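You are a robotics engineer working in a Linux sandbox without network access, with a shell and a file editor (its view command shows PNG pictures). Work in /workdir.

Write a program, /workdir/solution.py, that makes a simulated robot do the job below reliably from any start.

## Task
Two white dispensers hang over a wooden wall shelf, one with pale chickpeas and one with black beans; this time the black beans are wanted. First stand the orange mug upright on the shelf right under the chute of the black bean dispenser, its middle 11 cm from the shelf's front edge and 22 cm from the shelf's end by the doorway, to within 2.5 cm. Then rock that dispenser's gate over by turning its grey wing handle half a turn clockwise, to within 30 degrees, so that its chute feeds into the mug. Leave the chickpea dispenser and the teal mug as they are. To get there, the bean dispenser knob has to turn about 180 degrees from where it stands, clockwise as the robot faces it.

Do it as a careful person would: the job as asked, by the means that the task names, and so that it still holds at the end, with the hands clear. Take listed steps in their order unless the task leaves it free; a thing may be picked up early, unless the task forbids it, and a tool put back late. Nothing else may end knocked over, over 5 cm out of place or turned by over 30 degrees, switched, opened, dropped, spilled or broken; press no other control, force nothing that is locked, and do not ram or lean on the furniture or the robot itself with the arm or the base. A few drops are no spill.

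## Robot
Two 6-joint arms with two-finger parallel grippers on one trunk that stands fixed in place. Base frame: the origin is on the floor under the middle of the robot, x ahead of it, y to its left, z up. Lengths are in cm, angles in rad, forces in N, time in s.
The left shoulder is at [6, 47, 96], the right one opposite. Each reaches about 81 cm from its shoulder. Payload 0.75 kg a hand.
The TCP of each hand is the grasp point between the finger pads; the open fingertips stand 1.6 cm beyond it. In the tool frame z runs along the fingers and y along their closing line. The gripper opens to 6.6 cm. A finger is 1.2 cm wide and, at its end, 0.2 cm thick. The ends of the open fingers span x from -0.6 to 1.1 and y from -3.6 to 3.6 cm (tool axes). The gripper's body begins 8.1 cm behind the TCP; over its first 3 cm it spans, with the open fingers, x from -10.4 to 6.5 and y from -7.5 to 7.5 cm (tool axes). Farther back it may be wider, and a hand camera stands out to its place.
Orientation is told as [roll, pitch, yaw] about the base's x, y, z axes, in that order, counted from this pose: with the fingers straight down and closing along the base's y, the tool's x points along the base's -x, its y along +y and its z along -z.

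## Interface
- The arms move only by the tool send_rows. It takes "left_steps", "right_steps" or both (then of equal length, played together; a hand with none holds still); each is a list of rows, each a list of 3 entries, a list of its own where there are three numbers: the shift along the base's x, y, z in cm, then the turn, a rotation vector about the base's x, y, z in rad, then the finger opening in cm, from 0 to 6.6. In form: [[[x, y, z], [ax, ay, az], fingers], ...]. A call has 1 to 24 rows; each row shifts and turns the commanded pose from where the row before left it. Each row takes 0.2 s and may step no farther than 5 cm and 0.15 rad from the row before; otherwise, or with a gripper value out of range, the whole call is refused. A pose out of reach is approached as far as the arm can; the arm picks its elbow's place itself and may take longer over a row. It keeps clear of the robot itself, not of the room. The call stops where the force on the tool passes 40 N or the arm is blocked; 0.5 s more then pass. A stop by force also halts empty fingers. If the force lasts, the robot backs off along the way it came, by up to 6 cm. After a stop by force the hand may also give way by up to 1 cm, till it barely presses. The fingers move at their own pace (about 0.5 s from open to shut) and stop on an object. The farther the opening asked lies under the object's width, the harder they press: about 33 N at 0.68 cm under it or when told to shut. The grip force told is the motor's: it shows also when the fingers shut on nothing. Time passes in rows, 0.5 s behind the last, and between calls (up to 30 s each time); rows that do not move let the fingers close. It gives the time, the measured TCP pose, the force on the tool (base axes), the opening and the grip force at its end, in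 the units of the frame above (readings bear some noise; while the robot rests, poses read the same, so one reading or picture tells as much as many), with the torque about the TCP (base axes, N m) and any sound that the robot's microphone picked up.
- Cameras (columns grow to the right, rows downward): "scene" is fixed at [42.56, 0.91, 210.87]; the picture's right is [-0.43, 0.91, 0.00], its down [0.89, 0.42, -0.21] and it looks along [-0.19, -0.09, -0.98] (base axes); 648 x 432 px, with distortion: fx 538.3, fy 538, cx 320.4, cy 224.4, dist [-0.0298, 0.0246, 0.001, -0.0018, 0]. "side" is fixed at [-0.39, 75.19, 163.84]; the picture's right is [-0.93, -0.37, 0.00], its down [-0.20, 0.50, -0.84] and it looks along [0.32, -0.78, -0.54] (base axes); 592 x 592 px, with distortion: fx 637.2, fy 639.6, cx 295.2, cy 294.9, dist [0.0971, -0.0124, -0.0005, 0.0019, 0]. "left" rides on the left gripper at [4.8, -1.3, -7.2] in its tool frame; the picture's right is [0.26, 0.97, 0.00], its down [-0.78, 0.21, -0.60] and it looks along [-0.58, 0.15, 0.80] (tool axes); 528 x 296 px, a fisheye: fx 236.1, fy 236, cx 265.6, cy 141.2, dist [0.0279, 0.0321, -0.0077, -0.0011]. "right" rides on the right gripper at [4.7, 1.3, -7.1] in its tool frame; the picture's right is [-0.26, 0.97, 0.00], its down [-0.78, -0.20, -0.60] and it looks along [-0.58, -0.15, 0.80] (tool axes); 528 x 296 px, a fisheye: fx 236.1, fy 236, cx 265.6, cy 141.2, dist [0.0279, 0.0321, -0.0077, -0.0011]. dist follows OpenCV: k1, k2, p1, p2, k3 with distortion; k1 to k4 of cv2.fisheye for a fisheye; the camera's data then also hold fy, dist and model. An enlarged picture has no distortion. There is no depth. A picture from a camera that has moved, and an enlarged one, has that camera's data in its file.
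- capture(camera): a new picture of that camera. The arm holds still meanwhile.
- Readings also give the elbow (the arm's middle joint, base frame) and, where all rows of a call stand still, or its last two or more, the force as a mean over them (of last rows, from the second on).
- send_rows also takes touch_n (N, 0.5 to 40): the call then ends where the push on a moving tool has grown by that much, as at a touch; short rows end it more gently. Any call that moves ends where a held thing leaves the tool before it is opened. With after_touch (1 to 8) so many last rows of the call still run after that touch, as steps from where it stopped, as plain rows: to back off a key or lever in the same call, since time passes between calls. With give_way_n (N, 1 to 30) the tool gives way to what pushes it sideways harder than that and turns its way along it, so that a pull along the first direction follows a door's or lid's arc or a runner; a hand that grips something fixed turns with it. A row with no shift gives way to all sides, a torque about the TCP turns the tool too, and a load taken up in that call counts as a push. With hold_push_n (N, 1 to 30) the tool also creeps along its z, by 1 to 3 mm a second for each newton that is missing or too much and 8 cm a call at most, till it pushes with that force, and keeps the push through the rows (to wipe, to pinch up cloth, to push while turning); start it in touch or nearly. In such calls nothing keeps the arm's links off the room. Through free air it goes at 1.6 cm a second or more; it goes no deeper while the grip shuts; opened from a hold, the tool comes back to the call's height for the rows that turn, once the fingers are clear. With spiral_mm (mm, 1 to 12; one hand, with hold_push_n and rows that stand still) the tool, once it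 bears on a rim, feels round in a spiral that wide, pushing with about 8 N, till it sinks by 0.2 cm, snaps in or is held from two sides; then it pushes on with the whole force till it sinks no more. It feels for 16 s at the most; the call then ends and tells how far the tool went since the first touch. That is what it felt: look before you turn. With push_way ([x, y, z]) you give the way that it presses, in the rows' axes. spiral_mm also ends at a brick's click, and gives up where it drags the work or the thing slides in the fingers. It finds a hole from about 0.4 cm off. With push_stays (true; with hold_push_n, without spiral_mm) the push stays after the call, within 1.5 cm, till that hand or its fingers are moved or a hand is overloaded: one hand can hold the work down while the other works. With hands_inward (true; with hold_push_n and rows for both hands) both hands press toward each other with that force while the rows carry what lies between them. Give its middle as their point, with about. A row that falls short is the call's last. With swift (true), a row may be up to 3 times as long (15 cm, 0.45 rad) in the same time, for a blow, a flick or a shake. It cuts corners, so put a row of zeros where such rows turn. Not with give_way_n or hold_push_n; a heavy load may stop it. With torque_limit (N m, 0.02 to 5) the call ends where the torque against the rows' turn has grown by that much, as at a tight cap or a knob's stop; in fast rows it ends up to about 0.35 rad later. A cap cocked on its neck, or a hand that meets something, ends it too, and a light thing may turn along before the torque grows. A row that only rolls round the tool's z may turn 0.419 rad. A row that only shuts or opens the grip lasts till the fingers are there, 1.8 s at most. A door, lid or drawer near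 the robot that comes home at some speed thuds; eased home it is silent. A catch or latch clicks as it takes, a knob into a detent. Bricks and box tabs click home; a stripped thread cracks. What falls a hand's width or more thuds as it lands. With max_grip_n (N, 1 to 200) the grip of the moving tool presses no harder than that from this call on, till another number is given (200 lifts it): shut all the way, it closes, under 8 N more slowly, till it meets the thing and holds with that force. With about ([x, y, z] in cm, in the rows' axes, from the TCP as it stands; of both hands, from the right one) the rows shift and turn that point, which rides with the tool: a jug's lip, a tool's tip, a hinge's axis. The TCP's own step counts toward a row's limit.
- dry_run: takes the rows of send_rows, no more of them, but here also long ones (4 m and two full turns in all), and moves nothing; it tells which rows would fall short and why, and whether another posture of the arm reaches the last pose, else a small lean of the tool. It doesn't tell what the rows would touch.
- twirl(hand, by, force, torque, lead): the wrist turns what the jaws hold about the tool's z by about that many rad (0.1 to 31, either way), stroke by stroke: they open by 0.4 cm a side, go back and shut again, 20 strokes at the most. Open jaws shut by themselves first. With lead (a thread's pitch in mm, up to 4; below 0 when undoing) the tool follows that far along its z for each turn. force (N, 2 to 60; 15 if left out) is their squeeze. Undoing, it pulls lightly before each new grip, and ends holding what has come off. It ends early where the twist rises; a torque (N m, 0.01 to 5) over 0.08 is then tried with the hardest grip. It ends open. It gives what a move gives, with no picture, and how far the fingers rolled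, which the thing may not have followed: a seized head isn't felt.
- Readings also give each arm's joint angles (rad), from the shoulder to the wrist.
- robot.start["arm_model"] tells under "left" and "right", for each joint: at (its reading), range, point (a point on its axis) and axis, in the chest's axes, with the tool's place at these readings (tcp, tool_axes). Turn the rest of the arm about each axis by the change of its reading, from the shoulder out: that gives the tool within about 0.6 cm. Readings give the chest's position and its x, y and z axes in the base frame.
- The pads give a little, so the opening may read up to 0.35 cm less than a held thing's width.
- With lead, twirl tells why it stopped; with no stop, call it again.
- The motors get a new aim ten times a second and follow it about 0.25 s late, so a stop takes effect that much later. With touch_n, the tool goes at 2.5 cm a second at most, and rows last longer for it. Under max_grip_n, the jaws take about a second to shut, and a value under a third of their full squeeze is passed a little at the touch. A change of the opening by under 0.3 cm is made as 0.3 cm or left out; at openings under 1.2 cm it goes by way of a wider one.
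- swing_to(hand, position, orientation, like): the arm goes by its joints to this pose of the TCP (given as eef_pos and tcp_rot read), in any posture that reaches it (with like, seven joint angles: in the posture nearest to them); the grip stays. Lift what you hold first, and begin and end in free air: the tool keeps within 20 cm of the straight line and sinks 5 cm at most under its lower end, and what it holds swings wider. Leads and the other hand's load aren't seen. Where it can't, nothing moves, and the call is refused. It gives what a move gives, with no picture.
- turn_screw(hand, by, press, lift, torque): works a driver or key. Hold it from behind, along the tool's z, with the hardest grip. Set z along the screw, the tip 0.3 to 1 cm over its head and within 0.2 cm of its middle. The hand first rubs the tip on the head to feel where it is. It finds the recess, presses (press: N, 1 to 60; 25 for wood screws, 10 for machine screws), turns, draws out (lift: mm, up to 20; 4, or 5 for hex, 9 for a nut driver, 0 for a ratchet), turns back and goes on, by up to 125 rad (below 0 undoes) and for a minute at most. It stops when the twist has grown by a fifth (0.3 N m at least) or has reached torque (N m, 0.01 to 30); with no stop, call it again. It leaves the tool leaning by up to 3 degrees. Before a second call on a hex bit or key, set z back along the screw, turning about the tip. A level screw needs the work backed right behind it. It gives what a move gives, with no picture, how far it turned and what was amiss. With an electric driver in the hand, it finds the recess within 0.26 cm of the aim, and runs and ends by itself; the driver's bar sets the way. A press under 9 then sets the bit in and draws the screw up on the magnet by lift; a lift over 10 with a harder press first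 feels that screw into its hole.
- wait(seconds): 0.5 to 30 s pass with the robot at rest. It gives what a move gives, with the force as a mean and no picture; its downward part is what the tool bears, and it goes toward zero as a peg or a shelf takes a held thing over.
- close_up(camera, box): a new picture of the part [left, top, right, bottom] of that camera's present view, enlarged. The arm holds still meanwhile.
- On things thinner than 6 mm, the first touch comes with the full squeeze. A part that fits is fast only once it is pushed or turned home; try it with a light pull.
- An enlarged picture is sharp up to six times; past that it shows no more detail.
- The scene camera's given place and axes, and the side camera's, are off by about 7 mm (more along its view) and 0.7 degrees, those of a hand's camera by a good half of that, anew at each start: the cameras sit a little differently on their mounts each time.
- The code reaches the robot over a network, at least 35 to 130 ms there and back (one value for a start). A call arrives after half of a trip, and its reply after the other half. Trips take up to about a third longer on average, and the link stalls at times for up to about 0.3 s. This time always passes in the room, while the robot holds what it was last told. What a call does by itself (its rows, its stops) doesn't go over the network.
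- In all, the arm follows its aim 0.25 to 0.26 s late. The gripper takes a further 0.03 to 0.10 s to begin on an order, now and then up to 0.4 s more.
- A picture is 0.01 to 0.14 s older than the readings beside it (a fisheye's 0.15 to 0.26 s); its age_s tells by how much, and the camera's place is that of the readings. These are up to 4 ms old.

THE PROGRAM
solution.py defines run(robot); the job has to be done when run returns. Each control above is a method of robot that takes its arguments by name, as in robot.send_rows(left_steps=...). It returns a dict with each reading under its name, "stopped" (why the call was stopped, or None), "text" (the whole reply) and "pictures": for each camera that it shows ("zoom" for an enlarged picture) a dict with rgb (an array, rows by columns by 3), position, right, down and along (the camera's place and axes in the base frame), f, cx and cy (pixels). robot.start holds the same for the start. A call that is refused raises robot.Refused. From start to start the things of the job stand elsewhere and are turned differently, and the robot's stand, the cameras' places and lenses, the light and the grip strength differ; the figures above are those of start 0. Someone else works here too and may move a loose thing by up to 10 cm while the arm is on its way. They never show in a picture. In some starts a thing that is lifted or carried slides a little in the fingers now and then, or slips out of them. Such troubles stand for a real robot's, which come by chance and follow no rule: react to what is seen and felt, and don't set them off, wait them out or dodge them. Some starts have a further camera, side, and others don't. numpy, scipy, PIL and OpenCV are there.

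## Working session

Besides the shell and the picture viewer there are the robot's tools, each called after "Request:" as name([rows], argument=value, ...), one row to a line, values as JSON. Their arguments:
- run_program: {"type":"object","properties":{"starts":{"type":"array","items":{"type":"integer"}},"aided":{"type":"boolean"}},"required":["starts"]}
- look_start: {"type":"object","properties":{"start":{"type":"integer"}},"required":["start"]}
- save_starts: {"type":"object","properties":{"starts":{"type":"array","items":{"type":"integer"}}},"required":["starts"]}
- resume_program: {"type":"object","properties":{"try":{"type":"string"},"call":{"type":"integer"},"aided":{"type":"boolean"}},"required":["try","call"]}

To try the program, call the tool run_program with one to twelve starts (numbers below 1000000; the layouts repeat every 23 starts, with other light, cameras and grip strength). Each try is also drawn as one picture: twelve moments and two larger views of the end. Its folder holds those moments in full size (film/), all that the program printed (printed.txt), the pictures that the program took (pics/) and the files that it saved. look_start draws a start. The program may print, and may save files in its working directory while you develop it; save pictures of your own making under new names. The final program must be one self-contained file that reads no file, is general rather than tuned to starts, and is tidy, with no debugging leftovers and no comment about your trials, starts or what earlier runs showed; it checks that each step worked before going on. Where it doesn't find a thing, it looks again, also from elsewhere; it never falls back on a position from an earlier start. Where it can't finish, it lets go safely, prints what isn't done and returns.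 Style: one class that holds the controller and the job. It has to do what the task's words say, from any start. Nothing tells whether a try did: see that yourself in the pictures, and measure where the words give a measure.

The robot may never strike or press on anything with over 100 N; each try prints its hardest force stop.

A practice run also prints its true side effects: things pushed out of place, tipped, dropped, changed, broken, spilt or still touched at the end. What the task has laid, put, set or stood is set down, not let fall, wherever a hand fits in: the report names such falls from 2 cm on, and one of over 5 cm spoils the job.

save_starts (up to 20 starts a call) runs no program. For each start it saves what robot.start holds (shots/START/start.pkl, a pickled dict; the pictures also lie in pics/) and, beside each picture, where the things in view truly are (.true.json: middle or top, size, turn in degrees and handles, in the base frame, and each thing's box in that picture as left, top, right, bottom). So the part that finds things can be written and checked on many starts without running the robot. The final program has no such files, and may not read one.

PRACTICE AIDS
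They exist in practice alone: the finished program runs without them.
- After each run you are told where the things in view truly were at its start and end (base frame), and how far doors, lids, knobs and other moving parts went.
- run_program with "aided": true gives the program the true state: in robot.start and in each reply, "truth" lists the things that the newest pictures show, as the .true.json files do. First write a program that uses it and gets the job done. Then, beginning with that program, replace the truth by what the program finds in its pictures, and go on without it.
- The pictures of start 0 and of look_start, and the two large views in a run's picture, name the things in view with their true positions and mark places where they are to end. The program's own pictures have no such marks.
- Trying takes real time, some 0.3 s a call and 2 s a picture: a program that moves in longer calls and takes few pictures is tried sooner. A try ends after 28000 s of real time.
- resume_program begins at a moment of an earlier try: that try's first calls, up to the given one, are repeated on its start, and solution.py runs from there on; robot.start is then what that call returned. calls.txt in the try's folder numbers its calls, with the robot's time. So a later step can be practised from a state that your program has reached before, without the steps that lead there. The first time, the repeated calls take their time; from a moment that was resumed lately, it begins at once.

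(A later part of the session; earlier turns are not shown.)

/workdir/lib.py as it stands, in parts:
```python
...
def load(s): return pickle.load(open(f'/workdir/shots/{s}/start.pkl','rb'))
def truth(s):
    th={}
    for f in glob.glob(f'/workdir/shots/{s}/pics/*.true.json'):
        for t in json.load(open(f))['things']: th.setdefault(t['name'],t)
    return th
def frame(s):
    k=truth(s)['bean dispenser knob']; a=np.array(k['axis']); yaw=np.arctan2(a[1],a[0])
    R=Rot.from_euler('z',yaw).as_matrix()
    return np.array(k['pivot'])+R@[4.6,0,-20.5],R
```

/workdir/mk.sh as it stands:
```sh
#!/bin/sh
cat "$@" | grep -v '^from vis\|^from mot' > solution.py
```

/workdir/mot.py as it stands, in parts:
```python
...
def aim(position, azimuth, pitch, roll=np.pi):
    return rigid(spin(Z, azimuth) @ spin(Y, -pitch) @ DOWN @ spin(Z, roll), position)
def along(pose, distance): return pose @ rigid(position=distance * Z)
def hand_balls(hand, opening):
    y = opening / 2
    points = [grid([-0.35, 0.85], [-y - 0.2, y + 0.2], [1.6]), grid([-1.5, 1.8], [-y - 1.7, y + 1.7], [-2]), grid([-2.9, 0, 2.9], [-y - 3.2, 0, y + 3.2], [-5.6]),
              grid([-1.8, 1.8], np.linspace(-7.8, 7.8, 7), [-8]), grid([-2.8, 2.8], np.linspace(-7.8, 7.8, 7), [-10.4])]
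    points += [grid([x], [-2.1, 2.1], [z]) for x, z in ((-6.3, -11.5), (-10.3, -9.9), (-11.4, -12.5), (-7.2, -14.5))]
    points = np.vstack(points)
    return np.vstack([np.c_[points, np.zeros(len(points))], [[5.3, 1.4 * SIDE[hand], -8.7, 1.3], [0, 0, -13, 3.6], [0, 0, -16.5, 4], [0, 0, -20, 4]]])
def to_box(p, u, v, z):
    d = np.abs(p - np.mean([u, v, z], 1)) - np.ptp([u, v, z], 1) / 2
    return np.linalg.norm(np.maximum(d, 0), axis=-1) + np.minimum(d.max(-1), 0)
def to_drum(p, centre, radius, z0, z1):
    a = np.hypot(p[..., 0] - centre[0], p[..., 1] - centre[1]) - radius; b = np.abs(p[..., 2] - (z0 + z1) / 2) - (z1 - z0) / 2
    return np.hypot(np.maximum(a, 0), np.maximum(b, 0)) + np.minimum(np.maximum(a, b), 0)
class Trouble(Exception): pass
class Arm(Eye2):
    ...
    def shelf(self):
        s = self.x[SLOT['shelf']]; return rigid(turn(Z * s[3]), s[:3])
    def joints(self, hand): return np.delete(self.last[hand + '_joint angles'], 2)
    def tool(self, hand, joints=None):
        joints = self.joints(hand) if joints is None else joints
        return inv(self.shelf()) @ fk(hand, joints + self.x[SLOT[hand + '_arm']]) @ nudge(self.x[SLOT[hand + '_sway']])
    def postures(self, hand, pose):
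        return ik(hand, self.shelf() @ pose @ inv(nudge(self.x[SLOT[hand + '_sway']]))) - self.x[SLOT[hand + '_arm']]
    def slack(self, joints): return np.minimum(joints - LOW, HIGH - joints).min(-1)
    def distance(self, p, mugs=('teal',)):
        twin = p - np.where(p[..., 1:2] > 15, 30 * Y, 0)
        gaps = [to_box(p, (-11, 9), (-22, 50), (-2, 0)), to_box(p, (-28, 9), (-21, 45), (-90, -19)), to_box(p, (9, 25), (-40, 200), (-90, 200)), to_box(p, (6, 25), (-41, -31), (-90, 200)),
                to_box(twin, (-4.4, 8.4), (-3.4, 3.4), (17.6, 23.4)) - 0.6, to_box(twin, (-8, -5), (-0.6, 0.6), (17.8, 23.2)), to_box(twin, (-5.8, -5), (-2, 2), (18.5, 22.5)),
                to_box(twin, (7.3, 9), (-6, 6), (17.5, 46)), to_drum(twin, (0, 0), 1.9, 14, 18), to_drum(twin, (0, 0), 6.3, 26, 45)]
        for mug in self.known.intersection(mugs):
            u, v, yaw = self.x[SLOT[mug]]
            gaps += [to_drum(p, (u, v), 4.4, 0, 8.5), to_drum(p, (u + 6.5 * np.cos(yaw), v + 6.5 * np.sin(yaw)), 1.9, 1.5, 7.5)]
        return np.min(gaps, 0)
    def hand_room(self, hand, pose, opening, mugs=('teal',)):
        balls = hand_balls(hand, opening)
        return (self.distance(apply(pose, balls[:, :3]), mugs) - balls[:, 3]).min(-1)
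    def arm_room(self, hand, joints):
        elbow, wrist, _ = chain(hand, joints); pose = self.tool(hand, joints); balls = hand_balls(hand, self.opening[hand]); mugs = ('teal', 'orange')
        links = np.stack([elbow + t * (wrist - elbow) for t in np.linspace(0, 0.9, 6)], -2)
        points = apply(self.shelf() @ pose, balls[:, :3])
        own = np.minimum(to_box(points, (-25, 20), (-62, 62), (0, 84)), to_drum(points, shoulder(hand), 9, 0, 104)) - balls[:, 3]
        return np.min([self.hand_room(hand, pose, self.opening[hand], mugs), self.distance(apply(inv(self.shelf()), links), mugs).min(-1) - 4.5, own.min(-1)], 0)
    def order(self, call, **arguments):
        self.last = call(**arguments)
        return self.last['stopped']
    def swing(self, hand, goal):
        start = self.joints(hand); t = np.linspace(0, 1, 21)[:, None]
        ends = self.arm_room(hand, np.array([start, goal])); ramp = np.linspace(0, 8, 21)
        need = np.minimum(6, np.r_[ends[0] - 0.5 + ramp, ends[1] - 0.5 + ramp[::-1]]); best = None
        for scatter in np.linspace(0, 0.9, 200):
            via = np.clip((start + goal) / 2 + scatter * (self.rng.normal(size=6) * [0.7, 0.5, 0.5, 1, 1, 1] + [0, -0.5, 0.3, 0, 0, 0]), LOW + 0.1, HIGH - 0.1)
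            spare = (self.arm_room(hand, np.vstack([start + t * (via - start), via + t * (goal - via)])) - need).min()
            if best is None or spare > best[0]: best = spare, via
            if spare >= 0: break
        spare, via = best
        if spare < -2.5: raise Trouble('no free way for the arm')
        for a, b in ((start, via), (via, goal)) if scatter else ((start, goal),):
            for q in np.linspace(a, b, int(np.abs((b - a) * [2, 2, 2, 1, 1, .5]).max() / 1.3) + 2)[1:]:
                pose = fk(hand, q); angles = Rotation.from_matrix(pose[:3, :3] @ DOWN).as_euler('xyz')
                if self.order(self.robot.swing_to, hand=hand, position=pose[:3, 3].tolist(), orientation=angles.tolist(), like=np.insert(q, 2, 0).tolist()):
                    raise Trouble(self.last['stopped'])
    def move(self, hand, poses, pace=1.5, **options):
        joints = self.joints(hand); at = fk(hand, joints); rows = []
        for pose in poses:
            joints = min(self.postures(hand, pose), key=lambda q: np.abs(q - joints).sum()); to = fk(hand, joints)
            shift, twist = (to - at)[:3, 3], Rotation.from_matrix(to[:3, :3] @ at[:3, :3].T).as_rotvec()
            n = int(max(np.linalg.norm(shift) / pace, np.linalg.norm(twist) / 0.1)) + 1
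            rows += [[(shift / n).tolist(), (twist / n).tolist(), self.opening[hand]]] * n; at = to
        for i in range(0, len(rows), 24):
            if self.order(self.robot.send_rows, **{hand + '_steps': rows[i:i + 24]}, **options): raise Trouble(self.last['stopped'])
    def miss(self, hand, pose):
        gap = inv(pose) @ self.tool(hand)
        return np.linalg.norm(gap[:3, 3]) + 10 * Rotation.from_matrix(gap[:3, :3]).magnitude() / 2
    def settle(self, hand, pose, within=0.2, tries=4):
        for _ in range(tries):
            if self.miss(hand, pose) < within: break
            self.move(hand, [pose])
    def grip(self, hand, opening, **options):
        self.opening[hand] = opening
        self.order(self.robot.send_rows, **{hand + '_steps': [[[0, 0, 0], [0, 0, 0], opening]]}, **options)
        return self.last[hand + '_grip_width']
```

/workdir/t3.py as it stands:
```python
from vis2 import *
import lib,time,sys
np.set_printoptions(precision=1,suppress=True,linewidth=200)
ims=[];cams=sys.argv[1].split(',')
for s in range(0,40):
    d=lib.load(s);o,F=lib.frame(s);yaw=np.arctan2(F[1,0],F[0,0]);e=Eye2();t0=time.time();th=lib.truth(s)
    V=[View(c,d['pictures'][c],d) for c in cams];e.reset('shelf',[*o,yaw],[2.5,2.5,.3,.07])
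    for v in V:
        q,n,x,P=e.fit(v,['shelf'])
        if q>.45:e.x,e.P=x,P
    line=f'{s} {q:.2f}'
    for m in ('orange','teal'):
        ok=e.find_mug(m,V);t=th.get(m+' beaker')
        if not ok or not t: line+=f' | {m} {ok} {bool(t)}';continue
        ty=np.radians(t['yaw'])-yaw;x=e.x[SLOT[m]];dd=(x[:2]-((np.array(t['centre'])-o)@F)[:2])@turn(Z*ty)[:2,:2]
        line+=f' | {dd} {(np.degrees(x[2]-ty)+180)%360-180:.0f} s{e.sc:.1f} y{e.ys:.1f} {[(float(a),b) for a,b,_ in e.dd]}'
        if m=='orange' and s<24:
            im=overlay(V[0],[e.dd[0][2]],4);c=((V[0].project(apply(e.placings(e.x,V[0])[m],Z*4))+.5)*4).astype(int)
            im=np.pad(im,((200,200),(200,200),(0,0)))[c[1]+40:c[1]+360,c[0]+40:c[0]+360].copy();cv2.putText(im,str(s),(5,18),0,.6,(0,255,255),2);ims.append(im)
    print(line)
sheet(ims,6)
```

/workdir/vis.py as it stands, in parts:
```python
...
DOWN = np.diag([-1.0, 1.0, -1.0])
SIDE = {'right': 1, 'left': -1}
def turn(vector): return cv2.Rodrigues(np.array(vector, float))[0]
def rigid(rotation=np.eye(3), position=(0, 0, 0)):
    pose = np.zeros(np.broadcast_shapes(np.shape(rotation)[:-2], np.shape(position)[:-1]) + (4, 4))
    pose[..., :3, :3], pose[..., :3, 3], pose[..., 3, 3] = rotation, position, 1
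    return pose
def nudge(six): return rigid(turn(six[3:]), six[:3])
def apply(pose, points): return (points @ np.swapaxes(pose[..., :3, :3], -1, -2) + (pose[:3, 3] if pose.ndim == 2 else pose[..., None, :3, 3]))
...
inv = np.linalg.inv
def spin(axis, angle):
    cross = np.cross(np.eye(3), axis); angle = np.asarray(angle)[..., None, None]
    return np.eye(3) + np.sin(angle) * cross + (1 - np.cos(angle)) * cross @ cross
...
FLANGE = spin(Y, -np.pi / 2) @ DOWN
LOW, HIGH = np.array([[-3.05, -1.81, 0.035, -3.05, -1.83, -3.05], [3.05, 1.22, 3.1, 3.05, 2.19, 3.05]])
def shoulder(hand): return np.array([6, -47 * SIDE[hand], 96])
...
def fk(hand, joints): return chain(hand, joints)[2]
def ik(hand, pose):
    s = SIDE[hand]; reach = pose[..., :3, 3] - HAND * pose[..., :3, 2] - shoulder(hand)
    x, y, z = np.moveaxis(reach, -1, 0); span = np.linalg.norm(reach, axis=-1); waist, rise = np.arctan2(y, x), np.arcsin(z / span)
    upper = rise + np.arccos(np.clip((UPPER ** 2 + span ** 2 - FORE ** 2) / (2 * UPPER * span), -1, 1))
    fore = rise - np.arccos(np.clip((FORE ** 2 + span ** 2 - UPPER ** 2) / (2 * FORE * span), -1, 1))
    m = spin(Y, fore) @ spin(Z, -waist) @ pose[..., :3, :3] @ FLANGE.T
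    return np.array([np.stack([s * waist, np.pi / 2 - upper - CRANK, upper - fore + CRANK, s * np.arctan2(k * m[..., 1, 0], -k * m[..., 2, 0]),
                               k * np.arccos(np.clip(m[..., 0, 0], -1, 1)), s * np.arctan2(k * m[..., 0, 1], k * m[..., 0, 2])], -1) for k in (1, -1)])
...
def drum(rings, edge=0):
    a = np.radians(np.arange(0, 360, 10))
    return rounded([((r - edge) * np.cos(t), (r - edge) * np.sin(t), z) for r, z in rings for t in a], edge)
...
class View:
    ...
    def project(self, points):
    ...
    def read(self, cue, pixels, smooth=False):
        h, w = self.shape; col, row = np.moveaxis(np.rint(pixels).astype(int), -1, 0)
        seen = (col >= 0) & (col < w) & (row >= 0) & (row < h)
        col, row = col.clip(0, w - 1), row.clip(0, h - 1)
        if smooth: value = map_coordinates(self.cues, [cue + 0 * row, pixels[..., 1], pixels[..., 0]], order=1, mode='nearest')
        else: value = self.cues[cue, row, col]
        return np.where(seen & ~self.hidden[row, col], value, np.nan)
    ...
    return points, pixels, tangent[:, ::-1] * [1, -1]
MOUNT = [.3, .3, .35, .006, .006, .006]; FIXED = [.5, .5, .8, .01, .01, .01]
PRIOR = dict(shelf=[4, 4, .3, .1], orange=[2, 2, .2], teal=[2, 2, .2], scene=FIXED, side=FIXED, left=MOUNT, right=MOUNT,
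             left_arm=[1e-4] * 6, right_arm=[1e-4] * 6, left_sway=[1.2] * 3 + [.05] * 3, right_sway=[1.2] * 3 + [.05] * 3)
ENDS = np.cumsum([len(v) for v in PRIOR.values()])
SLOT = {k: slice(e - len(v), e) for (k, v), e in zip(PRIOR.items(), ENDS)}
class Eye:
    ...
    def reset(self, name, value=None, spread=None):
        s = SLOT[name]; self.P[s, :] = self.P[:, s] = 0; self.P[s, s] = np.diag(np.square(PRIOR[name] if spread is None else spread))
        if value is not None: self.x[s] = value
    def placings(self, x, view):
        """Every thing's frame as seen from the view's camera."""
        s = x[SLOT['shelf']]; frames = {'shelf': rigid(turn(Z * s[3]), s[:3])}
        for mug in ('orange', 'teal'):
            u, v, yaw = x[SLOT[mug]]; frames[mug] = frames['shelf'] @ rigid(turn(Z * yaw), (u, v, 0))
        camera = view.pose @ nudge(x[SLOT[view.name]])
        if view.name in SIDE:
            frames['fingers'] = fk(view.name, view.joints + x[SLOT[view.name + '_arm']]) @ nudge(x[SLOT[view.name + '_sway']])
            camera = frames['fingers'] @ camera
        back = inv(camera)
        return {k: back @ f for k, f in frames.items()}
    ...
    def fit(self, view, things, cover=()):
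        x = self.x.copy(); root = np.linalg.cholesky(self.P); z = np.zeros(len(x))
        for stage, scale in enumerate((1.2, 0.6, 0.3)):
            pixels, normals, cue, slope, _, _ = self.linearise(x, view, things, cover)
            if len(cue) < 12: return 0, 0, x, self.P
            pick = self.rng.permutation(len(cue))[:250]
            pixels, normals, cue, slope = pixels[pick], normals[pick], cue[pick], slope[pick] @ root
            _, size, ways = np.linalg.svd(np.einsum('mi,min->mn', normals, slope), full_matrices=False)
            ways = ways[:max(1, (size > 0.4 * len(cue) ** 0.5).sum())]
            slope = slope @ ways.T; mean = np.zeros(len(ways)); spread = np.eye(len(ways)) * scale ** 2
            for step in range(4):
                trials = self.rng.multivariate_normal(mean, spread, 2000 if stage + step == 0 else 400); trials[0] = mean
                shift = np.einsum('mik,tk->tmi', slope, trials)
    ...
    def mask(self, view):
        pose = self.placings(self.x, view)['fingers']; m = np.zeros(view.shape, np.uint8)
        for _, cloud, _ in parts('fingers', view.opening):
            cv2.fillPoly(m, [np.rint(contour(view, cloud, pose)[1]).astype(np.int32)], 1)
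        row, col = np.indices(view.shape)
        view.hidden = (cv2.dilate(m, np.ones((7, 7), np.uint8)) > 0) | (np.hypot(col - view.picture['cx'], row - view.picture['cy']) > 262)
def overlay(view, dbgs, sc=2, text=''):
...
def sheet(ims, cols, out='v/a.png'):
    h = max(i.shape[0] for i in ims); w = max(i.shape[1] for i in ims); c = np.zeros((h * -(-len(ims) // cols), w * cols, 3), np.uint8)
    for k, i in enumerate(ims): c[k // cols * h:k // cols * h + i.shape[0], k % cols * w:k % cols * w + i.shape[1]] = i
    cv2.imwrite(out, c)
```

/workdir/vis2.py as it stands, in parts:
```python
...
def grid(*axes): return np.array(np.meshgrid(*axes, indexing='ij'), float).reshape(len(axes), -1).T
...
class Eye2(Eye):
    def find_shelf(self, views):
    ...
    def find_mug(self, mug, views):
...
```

```bash
cd /workdir; python - <<'EOF'
s=open('vis.py').read()
s=s.replace("MOUNT = [.3, .3, .35, .006, .006, .006]","ARM = [.02, .015, .018, .035, .05, .04, .15, .15, .6]; SWAY = [.25, .3, .15, .011, .011, .008]; MOUNT = [.3, .3, .45, .006, .006, .006]")
s=s.replace("left_arm=[1e-4] * 6, right_arm=[1e-4] * 6, left_sway=[1.2] * 3 + [.05] * 3, right_sway=[1.2] * 3 + [.05] * 3","left_arm=ARM, right_arm=ARM, left_sway=SWAY, right_sway=SWAY")
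s=s.replace("""            frames['fingers'] = fk(view.name, view.joints + x[SLOT[view.name + '_arm']]) @ nudge(x[SLOT[view.name + '_sway']])
""","""            offsets, slip = self.errors(x, view.name); frames['fingers'] = fk(view.name, view.joints + offsets) @ slip
""").replace("    def placings(self","""    def errors(self, x, hand):
        arm = x[SLOT[hand + '_arm']]
        return arm[:6], rigid(position=arm[6:]) @ nudge(x[SLOT[hand + '_sway']])
    def placings(self""").replace("[-3.05, -1.81, 0.035,","[-3.05, -1.81, 0.33,")
open('vis.py','w').write(s)
s=open('mot.py').read()
s=s.replace("return inv(self.shelf()) @ fk(hand, joints + self.x[SLOT[hand + '_arm']]) @ nudge(self.x[SLOT[hand + '_sway']])","offsets, slip = self.errors(self.x, hand)\n        return inv(self.shelf()) @ fk(hand, joints + offsets) @ slip")
s=s.replace("return ik(hand, self.shelf() @ pose @ inv(nudge(self.x[SLOT[hand + '_sway']]))) - self.x[SLOT[hand + '_arm']]","offsets, slip = self.errors(self.x, hand)\n        return ik(hand, self.shelf() @ pose @ inv(slip)) - offsets")
a=s.index("        gaps = [to_box");b=s.index("        for mug in self.known")
s=s[:a]+"""        gaps = [to_box(p, (-11.1, 9), (-22, 50), (-2, 0)), to_box(p, (-28, 9), (-21, 45), (-90, -19)), to_box(p, (8.8, 25), (-40, 200), (-90, 200)), to_box(p, (6, 25), (-41, -31), (-90, 200)),
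                to_box(twin, (-3.5, 8), (-3, 3), (18, 23.1)) - 1, to_box(twin, (-7.9, -4.5), (-0.6, 0.6), (17.7, 23.3)), to_box(twin, (-5.2, -4.5), (-2, 2), (18.5, 22.5)),
                to_box(twin, (7.8, 9), (-6, 6), (18, 46)), to_drum(twin, (0, 0), 2.1, 14.5, 18), to_drum(twin, (0.4, 0), 6.3, 26, 45)]
"""+s[b:]
s=s.replace("def hand_balls(hand, opening):","def hand_balls(opening):").replace("[[5.3, 1.4 * SIDE[hand], -8.7, 1.3],","[[5.3, 1.4, -8.7, 1.3], [5.3, -1.4, -8.7, 1.3],").replace("hand_balls(hand, ","hand_balls(").replace("def hand_room(self, hand, pose","def hand_room(self, pose").replace("self.hand_room(hand, pose","self.hand_room(pose")
s=s.replace("to_drum(p, (u, v), 4.4, 0, 8.5)","to_drum(p, (u, v), 4.5, 0, 8.5)").replace("(u + 6.5 * np.cos(yaw), v + 6.5 * np.sin(yaw)), 1.9, 1.5, 7.5)","(u + 6.4 * np.cos(yaw), v + 6.4 * np.sin(yaw)), 1.8, 1.5, 7.7)")
open('mot.py','w').write(s)
EOF
cat > motp.py <<'EOF'
from mot import *
from collections import namedtuple
def heading(angle): return np.stack([np.cos(angle), np.sin(angle), 0 * np.asarray(angle)], -1)
Hold = namedtuple('Hold', 'handle bearing radius height pitch roll short opening risk')
STEP = np.radians(15); LIFT = 1.5; ROOM = 3.0; FRONT = -6.0
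HOLDS = [Hold(False, 6 * side, 4.3, height, np.radians(pitch), np.pi * flip, 0, 3.4, 0) for side in (1, -1) for pitch, height, flip in ((45, 8.2, 1), (30, 8.0, 1), (15, 7.8, 1), (20, 7.8, 0))]
HOLDS += [Hold(True, 12 + skew, 7.5, 4.7, np.radians(pitch), np.pi * flip, 0.07 * abs(skew), max(2.6, 4.2 - 0.4 * abs(skew)), (0, 0, 0.2, 0.6, 0.9, 1.0, 1.1)[abs(skew)] + 0.2 * (1 - flip))
          for skew in range(-6, 7) for pitch, flip in ((55, 1), (70, 1), (62, 0), (80, 0))]
def holding(hold, spot, azimuth):
    return along(aim(spot + hold.radius * heading(azimuth + hold.bearing * STEP) + hold.height * Z, azimuth, hold.pitch, hold.roll), -hold.short)
Stage = namedtuple('Stage', 'score hand branch hold start end')
class Planner(Arm):
    def mug_room(self, spot, yaw):
        return np.minimum(self.distance(spot + 7.2 * Z) - 4.5, self.distance(spot + 6.7 * heading(yaw) + 5 * Z) - 1.5)
    def usable(self, joints): return (self.slack(joints) > 0.1) & (np.abs(joints[..., 4]) > 0.15)
    def stages(self):
        *here, yaw = self.x[SLOT['orange']]; first = int(round(yaw / STEP)); steps = np.arange(-8, 9); azimuths = yaw + (steps - first) * STEP
        spots = np.vstack([[*here, 0], [0, 0, 0], grid([FRONT, -1.5], np.arange(-8, 21, 4), [0])])
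        yaws = yaw + (np.arange(24) - first) * STEP
        fits = self.mug_room(spots[:, None], yaws + 0 * spots[:, :1]) > 1.5; fits[0] = False
        groups = []
        for hold in HOLDS:
            places = spots[:, None] + 0 * heading(azimuths); places[1] -= 0.9 * heading(azimuths + hold.bearing * STEP)
            pose = holding(hold, places, azimuths); poses = np.array([pose, rigid(position=LIFT * Z) @ pose, along(pose, -5)])
            reach = {hand: self.postures(hand, poses) for hand in SIDE}
            good = {hand: self.usable(q).all(1) & (np.ptp(q, axis=1).max(-1) < 1) for hand, q in reach.items()}
            some = np.any(list(good.values()), (0, 1)); room = np.zeros(some.shape)
            room[some] = np.minimum(self.hand_room(poses[:, some], hold.opening).min(0), ROOM) - hold.risk
            room[1] *= hold.handle
            turns = [hold.bearing] if hold.handle else [k for k in range(24) if abs((k - hold.bearing + 12) % 24 - 12) >= 3]
            for hand, branch in itertools.product(SIDE, (0, 1)):
                s, a = np.nonzero(good[hand][branch] & (room > 0)); q = reach[hand][branch, 0, s, a]
                if len(s):
                    apart = np.abs(q[:, None] - q).max(-1)
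                    worth = np.where(apart < 2.2, np.minimum(room[s, a][:, None], room[s, a]), -9)
                    cost = 0.2 + 0.01 * np.abs(a[:, None] - a) + 0.003 * np.linalg.norm(spots[s, None] - spots[s], axis=-1)
                    groups += [(hand, branch, hold, s, (steps[a] + k) % 24, np.c_[places[s, a, :2], azimuths[a]], worth, cost) for k in turns]
        value = np.full(fits.shape, -9.0); value[1] = ROOM
        for _ in range(3):
            later = np.where(fits, value, -9)
            for _, _, _, s, y, _, worth, cost in groups:
                np.maximum.at(value, (s, y), (np.minimum(worth, later[s, y]) - cost).max(1))
        later = np.where(fits, value, -9); found = []
        for hand, branch, hold, s, y, states, worth, cost in groups:
            for n in np.flatnonzero((s == 0) & (y == first % 24)):
                score = np.minimum(worth[n], later[s, y]) - cost[n]
                found += [Stage(score[m], hand, branch, hold, states[n], states[m]) for m in np.argsort(-score)[:6] if score[m] > -1]
        return sorted(found, key=lambda stage: -stage.score)
    def carriage(self, stage):
        """Best way from start to end: (clearance, states along it)."""
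        start, end = stage.start, stage.end; ways = []
        for slide, swivel, pull in itertools.product(((0, 1), (0.33, 0.67)), ((0.33, 0.67), (0, 1), (0, 0), (1, 1)), (0, 0.5, 1)):
            via = start + np.c_[slide, slide, swivel] * (end - start); via[:, 0] += pull * np.minimum(FRONT - via[:, 0], 0)
            knots = np.vstack([start, via, end]); ways.append([np.interp(np.linspace(0, 3, 19), range(4), c) for c in knots.T])
        ways = np.swapaxes(ways, 1, 2); spots = ways * [1, 1, 0]
        poses = holding(stage.hold, spots + LIFT * Z, ways[..., 2]); joints = self.postures(stage.hand, poses)[stage.branch]
        mug = self.mug_room(spots, self.x[SLOT['orange']][2] + ways[..., 2] - start[2])
        able = self.usable(joints).all(1) & (np.abs(np.diff(joints, axis=1)).max((1, 2)) < 0.7) & (mug.min(1) > min(1.5, mug[0, 0] - 0.1))
        if not able.any(): return -9, None
        room = np.minimum(self.hand_room(poses[able], 1.0), ROOM + 1)
        worth = room.min(1) + 0.1 * room.mean(1) - 0.01 * np.linalg.norm(np.diff(spots[able], axis=1), axis=-1).sum(1)
        return room[worth.argmax()].min(), ways[able][worth.argmax()]
    def plan(self):
        best = None
        for stage in self.stages()[:150]:
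            if best and stage.score <= best.score: break
            room, _ = self.carriage(stage); stage = stage._replace(score=min(stage.score, room - stage.hold.risk - 0.2))
            if stage.score > (best.score if best else -1): best = stage
        return best
def tell(st):
    h = st.hold
    return f"{st.score:.1f} {st.hand[0].upper()}{st.branch} {'h' if h.handle else 'rim'}{h.bearing * 15 - 180 * h.handle}/{np.degrees(h.pitch):.0f}{'f' if h.roll else 'n'} {np.degrees(st.start[2]):.0f}>{np.degrees(st.end[2]):.0f}@{st.end[0]:.0f},{st.end[1]:.0f}"
EOF
cat > t7.py <<'EOF'
from motp import *
import lib,time,sys
from multiprocessing import Pool
class Stub: pass
def setup(s):
    r=Stub();r.start=lib.load(s);b=Planner(r);o,F=lib.frame(s);yaw=np.arctan2(F[1,0],F[0,0]);b.reset('shelf',[*o,yaw]);th=lib.truth(s)
    for m in ('orange','teal'):
        t=th.get(m+' beaker');a=np.radians(t['yaw'])-yaw if t else -1.22
        c=((np.array(t['centre'])-o)@F)[:2] if t else np.array([0.6,{11:22,15:33,12:36,16:24}[s]])
        b.reset(m,[*(c-1.9*heading(a)[:2]),a]);b.known.add(m)
    return b
def sim(b):
    line=f'{np.round(b.x[SLOT["orange"]][:2],1)} ';t0=time.time()
    for i in range(5):
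        st=b.plan()
        if not st: line+=' NONE';break
        line+=' | '+tell(st);o=b.x[SLOT['orange']];o[:]=[*st.end[:2],o[2]+st.end[2]-st.start[2]]
        if np.hypot(*o[:2])<1.2:break
    return line+f'  {time.time()-t0:.0f}s'
def one(s): return f'{s} '+sim(setup(s))
if __name__=='__main__':
    with Pool(2) as p: print('\n'.join(p.map(one,range(23))))
EOF
export OMP_NUM_THREADS=1 OPENBLAS_NUM_THREADS=1; python t7.py
```

```text
0 [-7.4 10.9]  | 2.5 L0 rim-90/45f -45>-15@-6,12 | 2.7 L0 h-15/55f -45>-30@1,-1  5s
1 [-5.3 14.6]  | 2.5 L0 rim-90/45f -30>15@-6,20 | 2.7 L0 h-15/55f -30>-30@1,-1  4s
2 [-2.5 19. ]  | 2.5 L0 rim-90/15f 0>60@-6,20 | 2.7 L0 h-15/70f -15>-15@1,-0  4s
3 [-1.6  7. ]  | 2.3 L0 rim-90/45f -75>-60@-2,8 | 2.5 L0 rim90/45f -30>-15@-6,4 | 2.8 L0 h-15/55f -45>-30@1,-1  7s
4 [-5.4 17.3]  | 2.5 L0 rim-90/45f -15>30@-6,20 | 2.7 L0 h-15/55f -30>-30@1,-1  4s
5 [-1.  17.1]  | 2.5 L0 rim-90/45f -30>30@-6,20 | 2.7 L0 h-15/70f -15>-15@1,-0  4s
6 [-1.  18.4]  | 2.3 L0 rim90/45f 45>60@-6,16 | 2.5 L0 rim-90/45f -30>0@-6,16 | 2.7 L0 h-15/55f -30>-30@1,-1  6s
7 [ 1.  15.1]  | 0.1 L0 h-90/55f 0>0@-2,16 | 2.3 L0 rim-90/45f -30>-15@-6,16 | 2.5 L0 rim-90/45f -45>-15@-6,16 | 2.7 L0 h-15/55f -30>-30@1,-1  8s
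8 [-7.  16.3]  | 2.5 L0 rim-90/45f -45>-15@-6,12 | 2.7 L0 h-15/55f -45>-30@1,-1  5s
9 [-6.7 15.4]  | 2.5 L0 rim-90/45f -45>0@-6,16 | 2.7 L0 h-15/55f -30>-30@1,-1  5s
10 [3.9 6.4]  | 0.8 L0 h-90/62n 0>0@-2,8 | 2.3 L0 rim-90/45f -60>-60@-6,4 | 2.5 L0 rim-90/45f -90>-60@-6,4 | 2.8 L0 h-15/55f -45>-30@1,-1  8s
11 [-7.6  2.7]  | 1.9 L0 h-60/70f -30>-15@-6,4 | 2.2 L0 h-45/70f -30>-15@-6,4 | 2.6 L0 h-30/55f -30>-15@-6,4 | 2.8 L0 h-15/70f -30>-30@1,-1  6s
12 [3.2 7.9]  | 1.5 R0 h-90/62n 0>0@-2,8 | 1.8 R0 h-75/55f -15>-15@-6,8 | 2.5 R0 rim-90/45f -45>30@-6,20 | 2.7 R0 h-15/70f 0>0@1,-0  7s
13 [-4.9 16.4]  | 2.5 L0 rim-90/45f -30>15@-6,20 | 2.7 L0 h-15/55f -30>-30@1,-1  4s
14 [ 1.1 18.2]  | 2.5 L0 rim-90/45f -15>30@-6,20 | 2.7 L0 h-15/55f -30>-30@1,-1  4s
15 [-2.3  6. ]  | 1.7 L0 h-90/70f 0>0@-6,4 | 1.9 L0 h-60/70f -30>-15@-6,4 | 2.2 L0 h-45/70f -30>-15@-6,4 | 2.6 L0 h-30/55f -30>-15@-6,4 | 2.8 L0 h-15/70f -30>-30@1,-1  7s
16 [-7.8 -4.9]  | 2.5 R0 rim90/45f 60>105@-6,-4 | 2.8 L0 h-15/55f -30>-30@1,-1  4s
17 [-4.4 11.7]  | 2.5 L0 rim-90/45f -30>15@-6,20 | 2.7 L0 h-15/55f -30>-30@1,-1  4s
18 [ 3.5 17.5]  | 2.3 L0 rim-90/45f -15>-15@-6,12 | 2.5 L0 rim-90/45f -45>-15@-6,12 | 2.7 L0 h-15/55f -45>-30@1,-1  6s
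19 [-1.5 13.2]  | 2.5 L0 rim-90/45f -30>15@-6,20 | 2.7 L0 h-15/55f -30>-30@1,-1  4s
20 [-2.6 16.1]  | 2.5 L0 rim-90/45f -30>15@-6,20 | 2.7 L0 h-15/55f -30>-30@1,-1  5s
21 [-2.3 15.6]  | 2.5 L0 rim-90/45f -30>15@-6,20 | 2.7 L0 h-15/55f -30>-30@1,-1  4s
22 [-5.3 14.3]  | 2.5 L0 rim-90/45f -15>30@-6,20 | 2.7 L0 h-15/55f -30>-30@1,-1  4s
```

```bash
cd /workdir; python - <<'EOF'
s=open('vis.py').read()
s=s.replace("if len(cue) < 12: return 0, 0, x, self.P","if len(cue) < 12: return 0, 0, x, self.P")
open('vis.py','w').write(s)
s=open('mot.py').read()
s=s.replace("        self.last = call(**arguments)\n","        self.last = {**self.last, **call(**arguments)}\n")
a=s.index("        for a, b in ((start, via)");b=s.index("    def move(")
s=s[:a]+"""        for a, b in ((start, via), (via, goal)) if scatter else ((start, goal),):
            for q in np.linspace(a, b, int(np.abs((b - a) * [2, 2, 2, 1, 1, .5]).max() / 1.3) + 2)[1:]:
                pose = fk(hand, q); angles = Rotation.from_matrix(pose[:3, :3] @ DOWN).as_euler('xyz')
                try:
                    if self.order(self.robot.swing_to, hand=hand, position=pose[:3, 3].tolist(), orientation=angles.tolist(), like=np.insert(q, 2, 0).tolist()):
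                        raise Trouble(self.last['stopped'])
                except self.robot.Refused:
                    print('refused', np.round(self.joints(hand), 2), np.round(q, 2))
                    self.move(hand, self.tool(hand, np.linspace(self.joints(hand), q, 16)[1:]), pace=3)
        self.reset(hand + '_sway', 0)
"""+s[b:]
open('mot.py','w').write(s)
EOF
cat > motj.py <<'EOF'
from motp import *
def blend(a, b, t):
    twist = Rotation.from_matrix(b[:3, :3] @ a[:3, :3].T).as_rotvec()
    return rigid(turn(t * twist) @ a[:3, :3], a[:3, 3] + t * (b - a)[:3, 3])
class Job(Planner):
    def loosen(self, name, spread):
        s = SLOT[name]; self.P[s, s] += np.diag(np.square(spread))
    def study(self, view, things, cover=()):
        q, n, x, P = self.fit(view, things, cover)
        ok = q > 0.55 and n >= 25
        if ok: self.x, self.P = x, P
        self.studied(view, things, q, n, ok)
        return ok
    def studied(self, *a): pass
    def look(self, hand):
        self.order(self.robot.wait, seconds=0.5); self.order(self.robot.capture, camera=hand)
        view = View(hand, self.last['pictures'][hand], self.last)
        self.loosen(hand + '_sway', 0.4 * np.array(SWAY))
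        self.study(view, ['fingers']); self.mask(view); self.lens[hand] = view
        return view
    def glide(self, hand, pose, stride=2.5):
        start = self.tool(hand); n = int(self.miss(hand, pose) / stride) + 1
        for t in np.arange(1, n + 1) / n:
            self.move(hand, [blend(start, pose, t)]); self.glided(hand, blend(start, pose, t))
    def glided(self, *a): pass
    def in_sight(self, hand, poses, points):
        view = self.lens[hand]; cameras = poses @ view.pose
        return np.isfinite(view.read(0, view.project(apply(inv(cameras), points)))).mean(-1)
    def mug_points(self):
        u, v, yaw = self.x[SLOT['orange']]
        return np.array([u, v, 0]) + np.vstack([drum([(5, 0), (5, 9)])[::4], 8.5 * heading(yaw + grid([-.15, .15], [2, 4.5, 7])[:, 0]) + grid([-.15, .15], [2, 4.5, 7])[:, 1:] * Z])
    def viewpoint(self, hand, used=()):
        n = 4000; r = self.rng.uniform; u, v, _ = self.x[SLOT['orange']]
        poses = along(aim(np.c_[np.full(n, -3), r(-4, 4, n) + r(0, 1, n) * v, r(12, 28, n)], r(-0.9, 0.9, n), r(1.0, 1.65, n)), 0)
        poses[:, :3, 3] -= r(12, 26, (n, 1)) * poses[:, :3, 2]
        sight = 2 * self.in_sight(hand, poses, self.mug_points()) + self.in_sight(hand, poses, grid([-4.5, 8], [-4, 4], [15, 24])) + 0.5 * self.in_sight(hand, poses, grid([-4.5, 8], [26, 34], [15, 24]))
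        joints = self.postures(hand, poses); worth = sight - 0.08 * np.abs(joints - self.joints(hand)).sum(-1) - 0.02 * np.linalg.norm(poses[:, :3, 3] - [-4, v / 2, 12], axis=1)
        for q in used: worth -= np.maximum(0, 1 - np.abs(joints - q).sum(-1) / 1.6)
        joints = joints[self.usable(joints)][np.argsort(-worth[self.usable(joints)])[:300]]
        joints = joints[self.arm_room(hand, joints) > 7]
        if not len(joints): raise Trouble('no place to look from')
        return joints[0]
    def take(self, stage):
        hand, hold = stage.hand, stage.hold; before = self.x[SLOT['orange']].copy()
        def target():
            u, v, yaw = self.x[SLOT['orange']]
            return holding(hold, np.array([u, v, 0]), stage.start[2] + (yaw - before[2]) * hold.handle)
        self.grip(hand, 6.6)
        poses = np.array([target() @ rigid(spin(Y, tip), (up, 0, -back)) for up, back, tip in grid([-3, 0, 2, 4, 6], [6, 8, 11], [-0.15, 0, 0.25])])
        joints = self.postures(hand, poses)[stage.branch]; grasp = self.postures(hand, target())[stage.branch]
        worth = 3 * self.in_sight(hand, poses, self.mug_points()) + np.minimum(self.arm_room(hand, joints), 4) - 0.5 * np.abs(joints - grasp).sum(1) - 9 * ~self.usable(joints)
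        self.swing(hand, joints[worth.argmax()])
        for back in (4.5, 2):
            self.loosen('orange', [0.3, 0.3, 0.04])
            if not self.study(self.look(hand), ['orange', 'shelf']): raise Trouble('mug lost')
            if self.opening[hand] != hold.opening: self.grip(hand, hold.opening)
            self.glide(hand, along(target(), -back)); self.settle(hand, along(target(), -back), 0.3, 2)
        self.glide(hand, target(), 1.1); self.settle(hand, target(), 0.25, 2); self.glided(hand, target()); self.at(hand)
        width = self.grip(hand, 0, max_grip_n=200)
        print('width', width)
        if not (0.7 < width < 1.9 if hold.handle else 0.12 < width < 0.9): raise Trouble('missed the mug')
        return target()
    def at(self, hand): pass
    def lifted(self, hand): pass
    def shift(self, stage):
        hand, hold = stage.hand, stage.hold
        pose = self.take(stage); u, v, yaw = self.x[SLOT['orange']]
        stage = stage._replace(start=np.array([u, v, np.arctan2(pose[1, 2], pose[0, 2])])); room, way = self.carriage(stage)
        if way is None: raise Trouble('no way to carry')
        poses = holding(hold, way * [1, 1, 0] + LIFT * Z, way[:, 2])
        self.move(hand, poses[:1]); self.settle(hand, poses[0], 0.5, 2); self.lifted(hand)
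        for pose in poses[2::2]: self.glide(hand, pose, 4)
        self.settle(hand, pose, 0.3, 2); self.lifted(hand)
        pose = rigid(position=-(LIFT + 0.2) * Z) @ pose
        self.glide(hand, pose, 1); self.settle(hand, pose, 0.35, 2)
        self.grip(hand, hold.opening)
        self.reset('orange', [*way[-1, :2], yaw + way[-1, 2] - way[0, 2]], [0.8, 0.8, 0.2])
        self.glide(hand, along(pose, -6), 1.6)
EOF
cat > dev.py <<'EOF'
import pickle
np.set_printoptions(precision=2,suppress=True,linewidth=200)
class Dev(Job):
    def __init__(s,robot):
        Job.__init__(s,robot);s.ims=[];s.lens={};s.dev=[]
        k={t['name']:t for t in robot.start['truth']}['bean dispenser knob'];s.tyaw=np.arctan2(k['axis'][1],k['axis'][0]);s.F=turn(Z*s.tyaw);s.o=np.array(k['pivot'])+s.F@[4.6,0,-20.5]
    def true(s,tag=''):
        t=[t for t in s.robot.capture(camera='scene')['truth'] if t['name']=='orange beaker'][0];a=np.radians(t['yaw'])-s.tyaw
        m=np.r_[((np.array(t['centre'])-s.o)@s.F)[:2]-1.9*heading(a)[:2],a];print('  TRUE',tag,m*[1,1,57.3],'tilt',t['tilt'],t['foot_top_z'],'est',s.x[SLOT['orange']]*[1,1,57.3]);return m
    def studied(s,view,things,q,n,ok):
        if things!=['fingers']:
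            print('  study',view.name,things,round(q,2),n,ok,s.x[SLOT['orange']]*[1,1,57.3])
            if view.name in SIDE: s.ims.append(overlay(view,[s.dbg],1,f'{len(s.ims)} {q:.2f}'))
    def glided(s,h,pose): s.dev.append((s.tool(h)-pose)[:3,3])
    def at(s,h):
        print('  dev',np.abs(s.dev).max(0),'last',s.dev[-1]);s.dev=[];s.study(s.look(h),['orange']);s.true('at')
    def lifted(s,h):
        if s.dev: print('  dev',np.min(s.dev,0),np.max(s.dev,0));s.dev=[]
        print('  w',s.last[h+'_grip_width'],'z',s.tool(h)[2,3].round(2));s.true('lifted')
EOF
cat > e6.py <<'EOF'
def run(robot):
    b=Dev(robot);h='left'
    try:
        V=[View(c,robot.start['pictures'][c],robot.start) for c in ('scene','side') if c in robot.start['pictures']]
        b.reset('shelf',b.find_shelf(V[:1])[0],[2.5,2.5,.3,.07])
        for v in V: b.study(v,['shelf'])
        for m in ('orange','teal'):
            if b.find_mug(m,V): b.known.add(m)
        b.true('start');v=View(h,robot.start['pictures'][h],robot.start);b.mask(v);b.lens[h]=v;used=[]
        def survey():
            b.grip(h,6.6);used.append(b.viewpoint(h,used[-1:]));b.swing(h,used[-1]);v=b.look(h);b.study(v,['shelf'],b.known);b.find_mug('orange',[v]);b.studied(v,['orange'],*b.dd[0][:2],True);b.true('survey')
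        survey();survey()
        for skew,pitch,flip,turn_,end in ((-6,55,1,0,(-3,14)),(-6,62,0,15,(-6,14)),(-5,70,1,15,(-6,12)),(-4,55,1,15,(-6,14)),(-3,55,1,15,(-6,12)),(-2,70,1,15,(-6,12)),(-1,55,1,0,(1,0))):
            hold=[k for k in HOLDS if k.handle and k.bearing==12+skew and abs(k.pitch-np.radians(pitch))<.01][0]
            u,v,yaw=b.x[SLOT['orange']];az=(yaw-hold.bearing*STEP+np.pi)%(2*np.pi)-np.pi
            sts=[Stage(0,h,k,hold,np.array([u,v,az]),np.array([*end,az+np.radians(turn_)])) for k in (0,1)];st=max(sts,key=lambda s:b.carriage(s)[0]);room=b.carriage(st)[0]
            print('===',tell(st),room)
            if room<1.2: continue
            try: b.shift(st)
            except Trouble as e: print('TROUBLE',e);b.grip(h,hold.opening);b.glide(h,along(b.tool(h),-5))
            b.true('after');survey()
    finally: sheet(b.ims,4,'dbg.png')
EOF
sed -i 's/for a,b,_ in e.dd/for a,b,_ in e.dd/' t3.py; ./mk.sh vis.py vis2.py mot.py motp.py motj.py dev.py e6.py; python -c "import solution"
```

```text
(no output)
```

Request:
run_program(starts=[1], aided=true)

```text
start 1: the program ran to its end; ended at 264 s after 317 calls; force stops 0; side effects: none; picture: runs/013_start1/film.png
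truly, at the start (base frame, cm): orange beaker middle [48.7, 6.5, 100.3], turned 90.0 degrees; dispenser shelf top [52.4, 4.0, 96.0], turned 90.0 degrees; bean dispenser knob middle [48.2, -10.0, 116.5], turned to 0.0 degrees (shut 0.0, open 360.0); chickpea dispenser knob middle [48.2, 20.0, 116.5], turned to 0.0 degrees (shut 0.0, open 360.0); teal beaker middle [54.6, 22.8, 100.3], turned -70.0 degrees; open bag of peanuts middle [36.0, 80.6, 85.7], turned 0.0 degrees; open bag of peanuts middle [23.0, 80.6, 85.7], turned 0.0 degrees
truly, at the end (base frame, cm): orange beaker middle [53.4, -9.2, 100.3], turned 151.0 degrees; dispenser shelf top [52.4, 4.0, 96.0], turned 90.0 degrees; bean dispenser knob middle [48.2, -10.0, 116.5], turned to 0.0 degrees (shut 0.0, open 360.0); chickpea dispenser knob middle [48.2, 20.0, 116.5], turned to 0.0 degrees (shut 0.0, open 360.0); teal beaker middle [54.6, 22.8, 100.3], turned -70.0 degrees
truly, parts that move: bean dispenser knob turns from 0 (shut) to 360 (open) degrees: 0 at the start, 0 to 0 on the way, 0 at the end; chickpea dispenser knob turns from 0 (shut) to 360 (open) degrees: 0 at the start, 0 to 0 on the way, 0 at the end; top left odds drawer slides from 0 (shut) to 188 (open) mm: 0 at the start, 0 to 0 on the way, 0 at the end; top right odds drawer slides from 0 (shut) to 188 (open) mm: 0 at the start, 0 to 0 on the way, 0 at the end
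 0.96 184 True [  0.64   8.25 120.22]
  TRUE at [  0.65   8.05 120.01] tilt 0 [96.0, 104.5] est [  0.64   8.25 120.22]
width 0.84
  w 0.84 z 5.79
  TRUE lifted [  0.65   8.05 120.01] tilt 2 [96.8, 105.6] est [  0.64   8.25 120.22]
  dev [-0.21 -0.36 -0.71] [0.21 0.32 0.95]
  w 0.84 z 6.25
  TRUE lifted [ -6.06  11.86 135.01] tilt 2 [97.3, 106.1] est [  0.64   8.25 120.22]
  TRUE after [ -6.13  11.58 136.01] tilt 0 [96.0, 104.5] est [ -6.    12.   134.87]
  study left ['shelf'] 0.99 190 True [ -6.    12.   134.87]
  study left ['orange'] 0.99 133 True [ -6.26  11.69 135.12]
  TRUE survey [ -6.13  11.58 136.01] tilt 0 [96.0, 104.5] est [ -6.26  11.69 135.12]
=== 0.0 L0 h-30/70f -15>0@-6,12 4.0
  study left ['orange', 'shelf'] 0.83 239 True [ -6.13  11.58 135.59]
  study left ['orange', 'shelf'] 0.88 176 True [ -6.11  11.62 135.86]
  dev [0.31 0.41 1.7 ] last [-0.06 -0.08  0.02]
  study left ['orange'] 1.0 167 True [ -6.11  11.64 135.89]
  TRUE at [ -6.13  11.58 136.01] tilt 0 [96.0, 104.5] est [ -6.11  11.64 135.89]
width 0.84
  w 0.84 z 6.62
  TRUE lifted [ -5.81  11.7  137.01] tilt 1 [97.8, 106.5] est [ -6.11  11.64 135.89]
  dev [-0.12 -0.04 -0.08] [0.14 0.27 1.22]
  w 0.84 z 6.3
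  TRUE lifted [ -5.94  12.08 151.01] tilt 0 [97.6, 106.1] est [ -6.11  11.64 135.89]
  TRUE after [ -5.94  12.08 151.01] tilt 0 [96.0, 104.5] est [ -6.    12.   150.12]
  study left ['shelf'] 1.0 154 True [ -6.    12.   150.12]
  study left ['orange'] 0.99 153 True [ -6.01  12.16 150.61]
  TRUE survey [ -5.94  12.08 151.01] tilt 0 [96.0, 104.5] est [ -6.01  12.16 150.61]
=== 0.0 L0 h-15/55f -14>-14@1,0 2.7143138953782575
  study left ['orange', 'shelf'] 0.89 297 True [ -5.97  12.08 151.17]
  study left ['orange', 'shelf'] 0.89 185 True [ -5.9   12.   150.94]
  dev [0.34 0.48 0.98] last [-0.    0.02  0.03]
  study left ['orange'] 1.0 191 True [ -5.9   12.05 151.08]
  TRUE at [ -5.94  12.08 151.01] tilt 0 [96.0, 104.5] est [ -5.9   12.05 151.08]
width 0.81
  w 0.81 z 5.94
  TRUE lifted [ -5.92  12.21 152.01] tilt 1 [97.0, 105.8] est [ -5.9   12.05 151.08]
  dev [-0.24 -0.18 -0.12] [0.13 0.27 1.8 ]
  w 0.81 z 6.22
  TRUE lifted [  0.98   0.11 152.01] tilt 1 [97.4, 106.1] est [ -5.9   12.05 151.08]
  TRUE after [  1.06  -0.12 151.01] tilt 0 [96.0, 104.5] est [  1.     0.   150.61]
  study left ['shelf'] 0.96 214 True [  1.     0.   150.61]
  study left ['orange'] 0.97 104 True [  1.09  -0.09 150.21]
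  TRUE survey [  1.06  -0.12 151.01] tilt 0 [96.0, 104.5] est [  1.09  -0.09 150.21]
```

```bash
cd /workdir; grep -v "study" runs/013_start1/printed.txt | head -62 | cut -c1-130
```

```text
  TRUE start [-5.3  14.6  90.01] tilt 0 [96.0, 104.5] est [-5.3  14.57 88.91]
  TRUE survey [-5.3  14.6  90.01] tilt 0 [96.0, 104.5] est [-5.38 14.68 88.36]
  TRUE survey [-5.3  14.6  90.01] tilt 0 [96.0, 104.5] est [-5.3  14.64 89.72]
=== 0.0 L0 h-90/55f -0>-0@-3,14 3.75771072540119
  dev [0.18 0.19 0.24] last [ 0.18 -0.13  0.03]
  TRUE at [-5.07 14.3  88.01] tilt 0 [96.0, 104.5] est [-5.41 14.57 88.67]
width 0.97
  w 0.97 z 6.15
  TRUE lifted [-4.87 14.2  88.01] tilt 1 [97.3, 106.0] est [-5.41 14.57 88.67]
  dev [-0.18 -0.13 -0.07] [0.09 0.19 0.85]
  w 0.97 z 6.37
  TRUE lifted [-2.53 13.7  89.01] tilt 1 [97.6, 106.2] est [-5.41 14.57 88.67]
  TRUE after [-2.43 13.6  89.01] tilt 0 [96.0, 104.5] est [-3.   14.   89.72]
  TRUE survey [-2.43 13.6  89.01] tilt 0 [96.0, 104.5] est [-2.52 13.73 90.05]
=== 0.0 L0 h-90/62n 0>15@-6,14 3.942957544297868
  dev [0.32 0.47 1.55] last [-0.06  0.02 -0.11]
  TRUE at [-2.43 13.6  89.01] tilt 0 [96.0, 104.5] est [-2.2  13.65 86.88]
width 0.86
  w 0.84 z 6.38
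  TRUE lifted [-2.67 13.7  88.01] tilt 1 [97.3, 106.1] est [-2.2  13.65 86.88]
  dev [-0.23 -0.21 -0.86] [0.1  0.17 1.86]
  w 0.84 z 6.64
  TRUE lifted [ -6.68  13.97 106.01] tilt 1 [97.5, 106.3] est [-2.2  13.65 86.88]
  TRUE after [ -6.54  13.88 107.01] tilt 0 [96.0, 104.5] est [ -6.    14.   105.05]
  TRUE survey [ -6.54  13.88 107.01] tilt 0 [96.0, 104.5] est [ -6.6   13.85 105.76]
=== 0.0 L0 h-75/70f 1>16@-6,12 4.0
  dev [0.32 0.28 1.28] last [-0.04  0.04  0.1 ]
  TRUE at [ -6.54  13.88 107.01] tilt 0 [96.0, 104.5] est [ -6.64  13.77 106.55]
width 0.86
  w 0.86 z 6.43
  TRUE lifted [ -6.58  13.87 106.01] tilt 0 [97.6, 106.2] est [ -6.64  13.77 106.55]
  dev [-0.09 -0.13 -0.1 ] [0.07 0.18 1.14]
  w 0.86 z 6.33
  TRUE lifted [ -6.02  12.17 121.01] tilt 0 [97.4, 106.0] est [ -6.64  13.77 106.55]
  TRUE after [ -6.02  12.17 121.01] tilt 0 [96.0, 104.5] est [ -6.    12.   120.76]
  TRUE survey [ -6.02  12.17 121.01] tilt 0 [96.0, 104.5] est [ -6.09  12.25 120.68]
=== 0.0 L0 h-60/55f 1>16@-6,14 4.0
TROUBLE mug lost
  TRUE after [  0.65   8.05 120.01] tilt 0 [96.0, 104.5] est [ -6.11  12.26 120.39]
  TRUE survey [  0.65   8.05 120.01] tilt 0 [96.0, 104.5] est [  0.71   8.15 119.86]
=== 0.0 L0 h-45/55f -15>-0@-6,12 4.0
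  dev [0.3  0.33 1.24] last [ 0.04 -0.04  0.02]
  TRUE at [  0.65   8.05 120.01] tilt 0 [96.0, 104.5] est [  0.64   8.25 120.22]
width 0.84
  w 0.84 z 5.79
  TRUE lifted [  0.65   8.05 120.01] tilt 2 [96.8, 105.6] est [  0.64   8.25 120.22]
  dev [-0.21 -0.36 -0.71] [0.21 0.32 0.95]
  w 0.84 z 6.25
  TRUE lifted [ -6.06  11.86 135.01] tilt 2 [97.3, 106.1] est [  0.64   8.25 120.22]
  TRUE after [ -6.13  11.58 136.01] tilt 0 [96.0, 104.5] est [ -6.    12.   134.87]
  TRUE survey [ -6.13  11.58 136.01] tilt 0 [96.0, 104.5] est [ -6.26  11.69 135.12]
=== 0.0 L0 h-30/70f -15>0@-6,12 4.0
  dev [0.31 0.41 1.7 ] last [-0.06 -0.08  0.02]
  TRUE at [ -6.13  11.58 136.01] tilt 0 [96.0, 104.5] est [ -6.11  11.64 135.89]
width 0.84
  w 0.84 z 6.62
  TRUE lifted [ -5.81  11.7  137.01] tilt 1 [97.8, 106.5] est [ -6.11  11.64 135.89]
  dev [-0.12 -0.04 -0.08] [0.14 0.27 1.22]
  w 0.84 z 6.3
  TRUE lifted [ -5.94  12.08 151.01] tilt 0 [97.6, 106.1] est [ -6.11  11.64 135.89]
  TRUE after [ -5.94  12.08 151.01] tilt 0 [96.0, 104.5] est [ -6.    12.   150.12]
  TRUE survey [ -5.94  12.08 151.01] tilt 0 [96.0, 104.5] est [ -6.01  12.16 150.61]
```

```bash
cd /workdir; python -c "
import cv2
im=cv2.imread('runs/013_start1/dbg.png');cv2.imwrite('v/a.png',im[:296*5])"
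```

```text
(no output)
```

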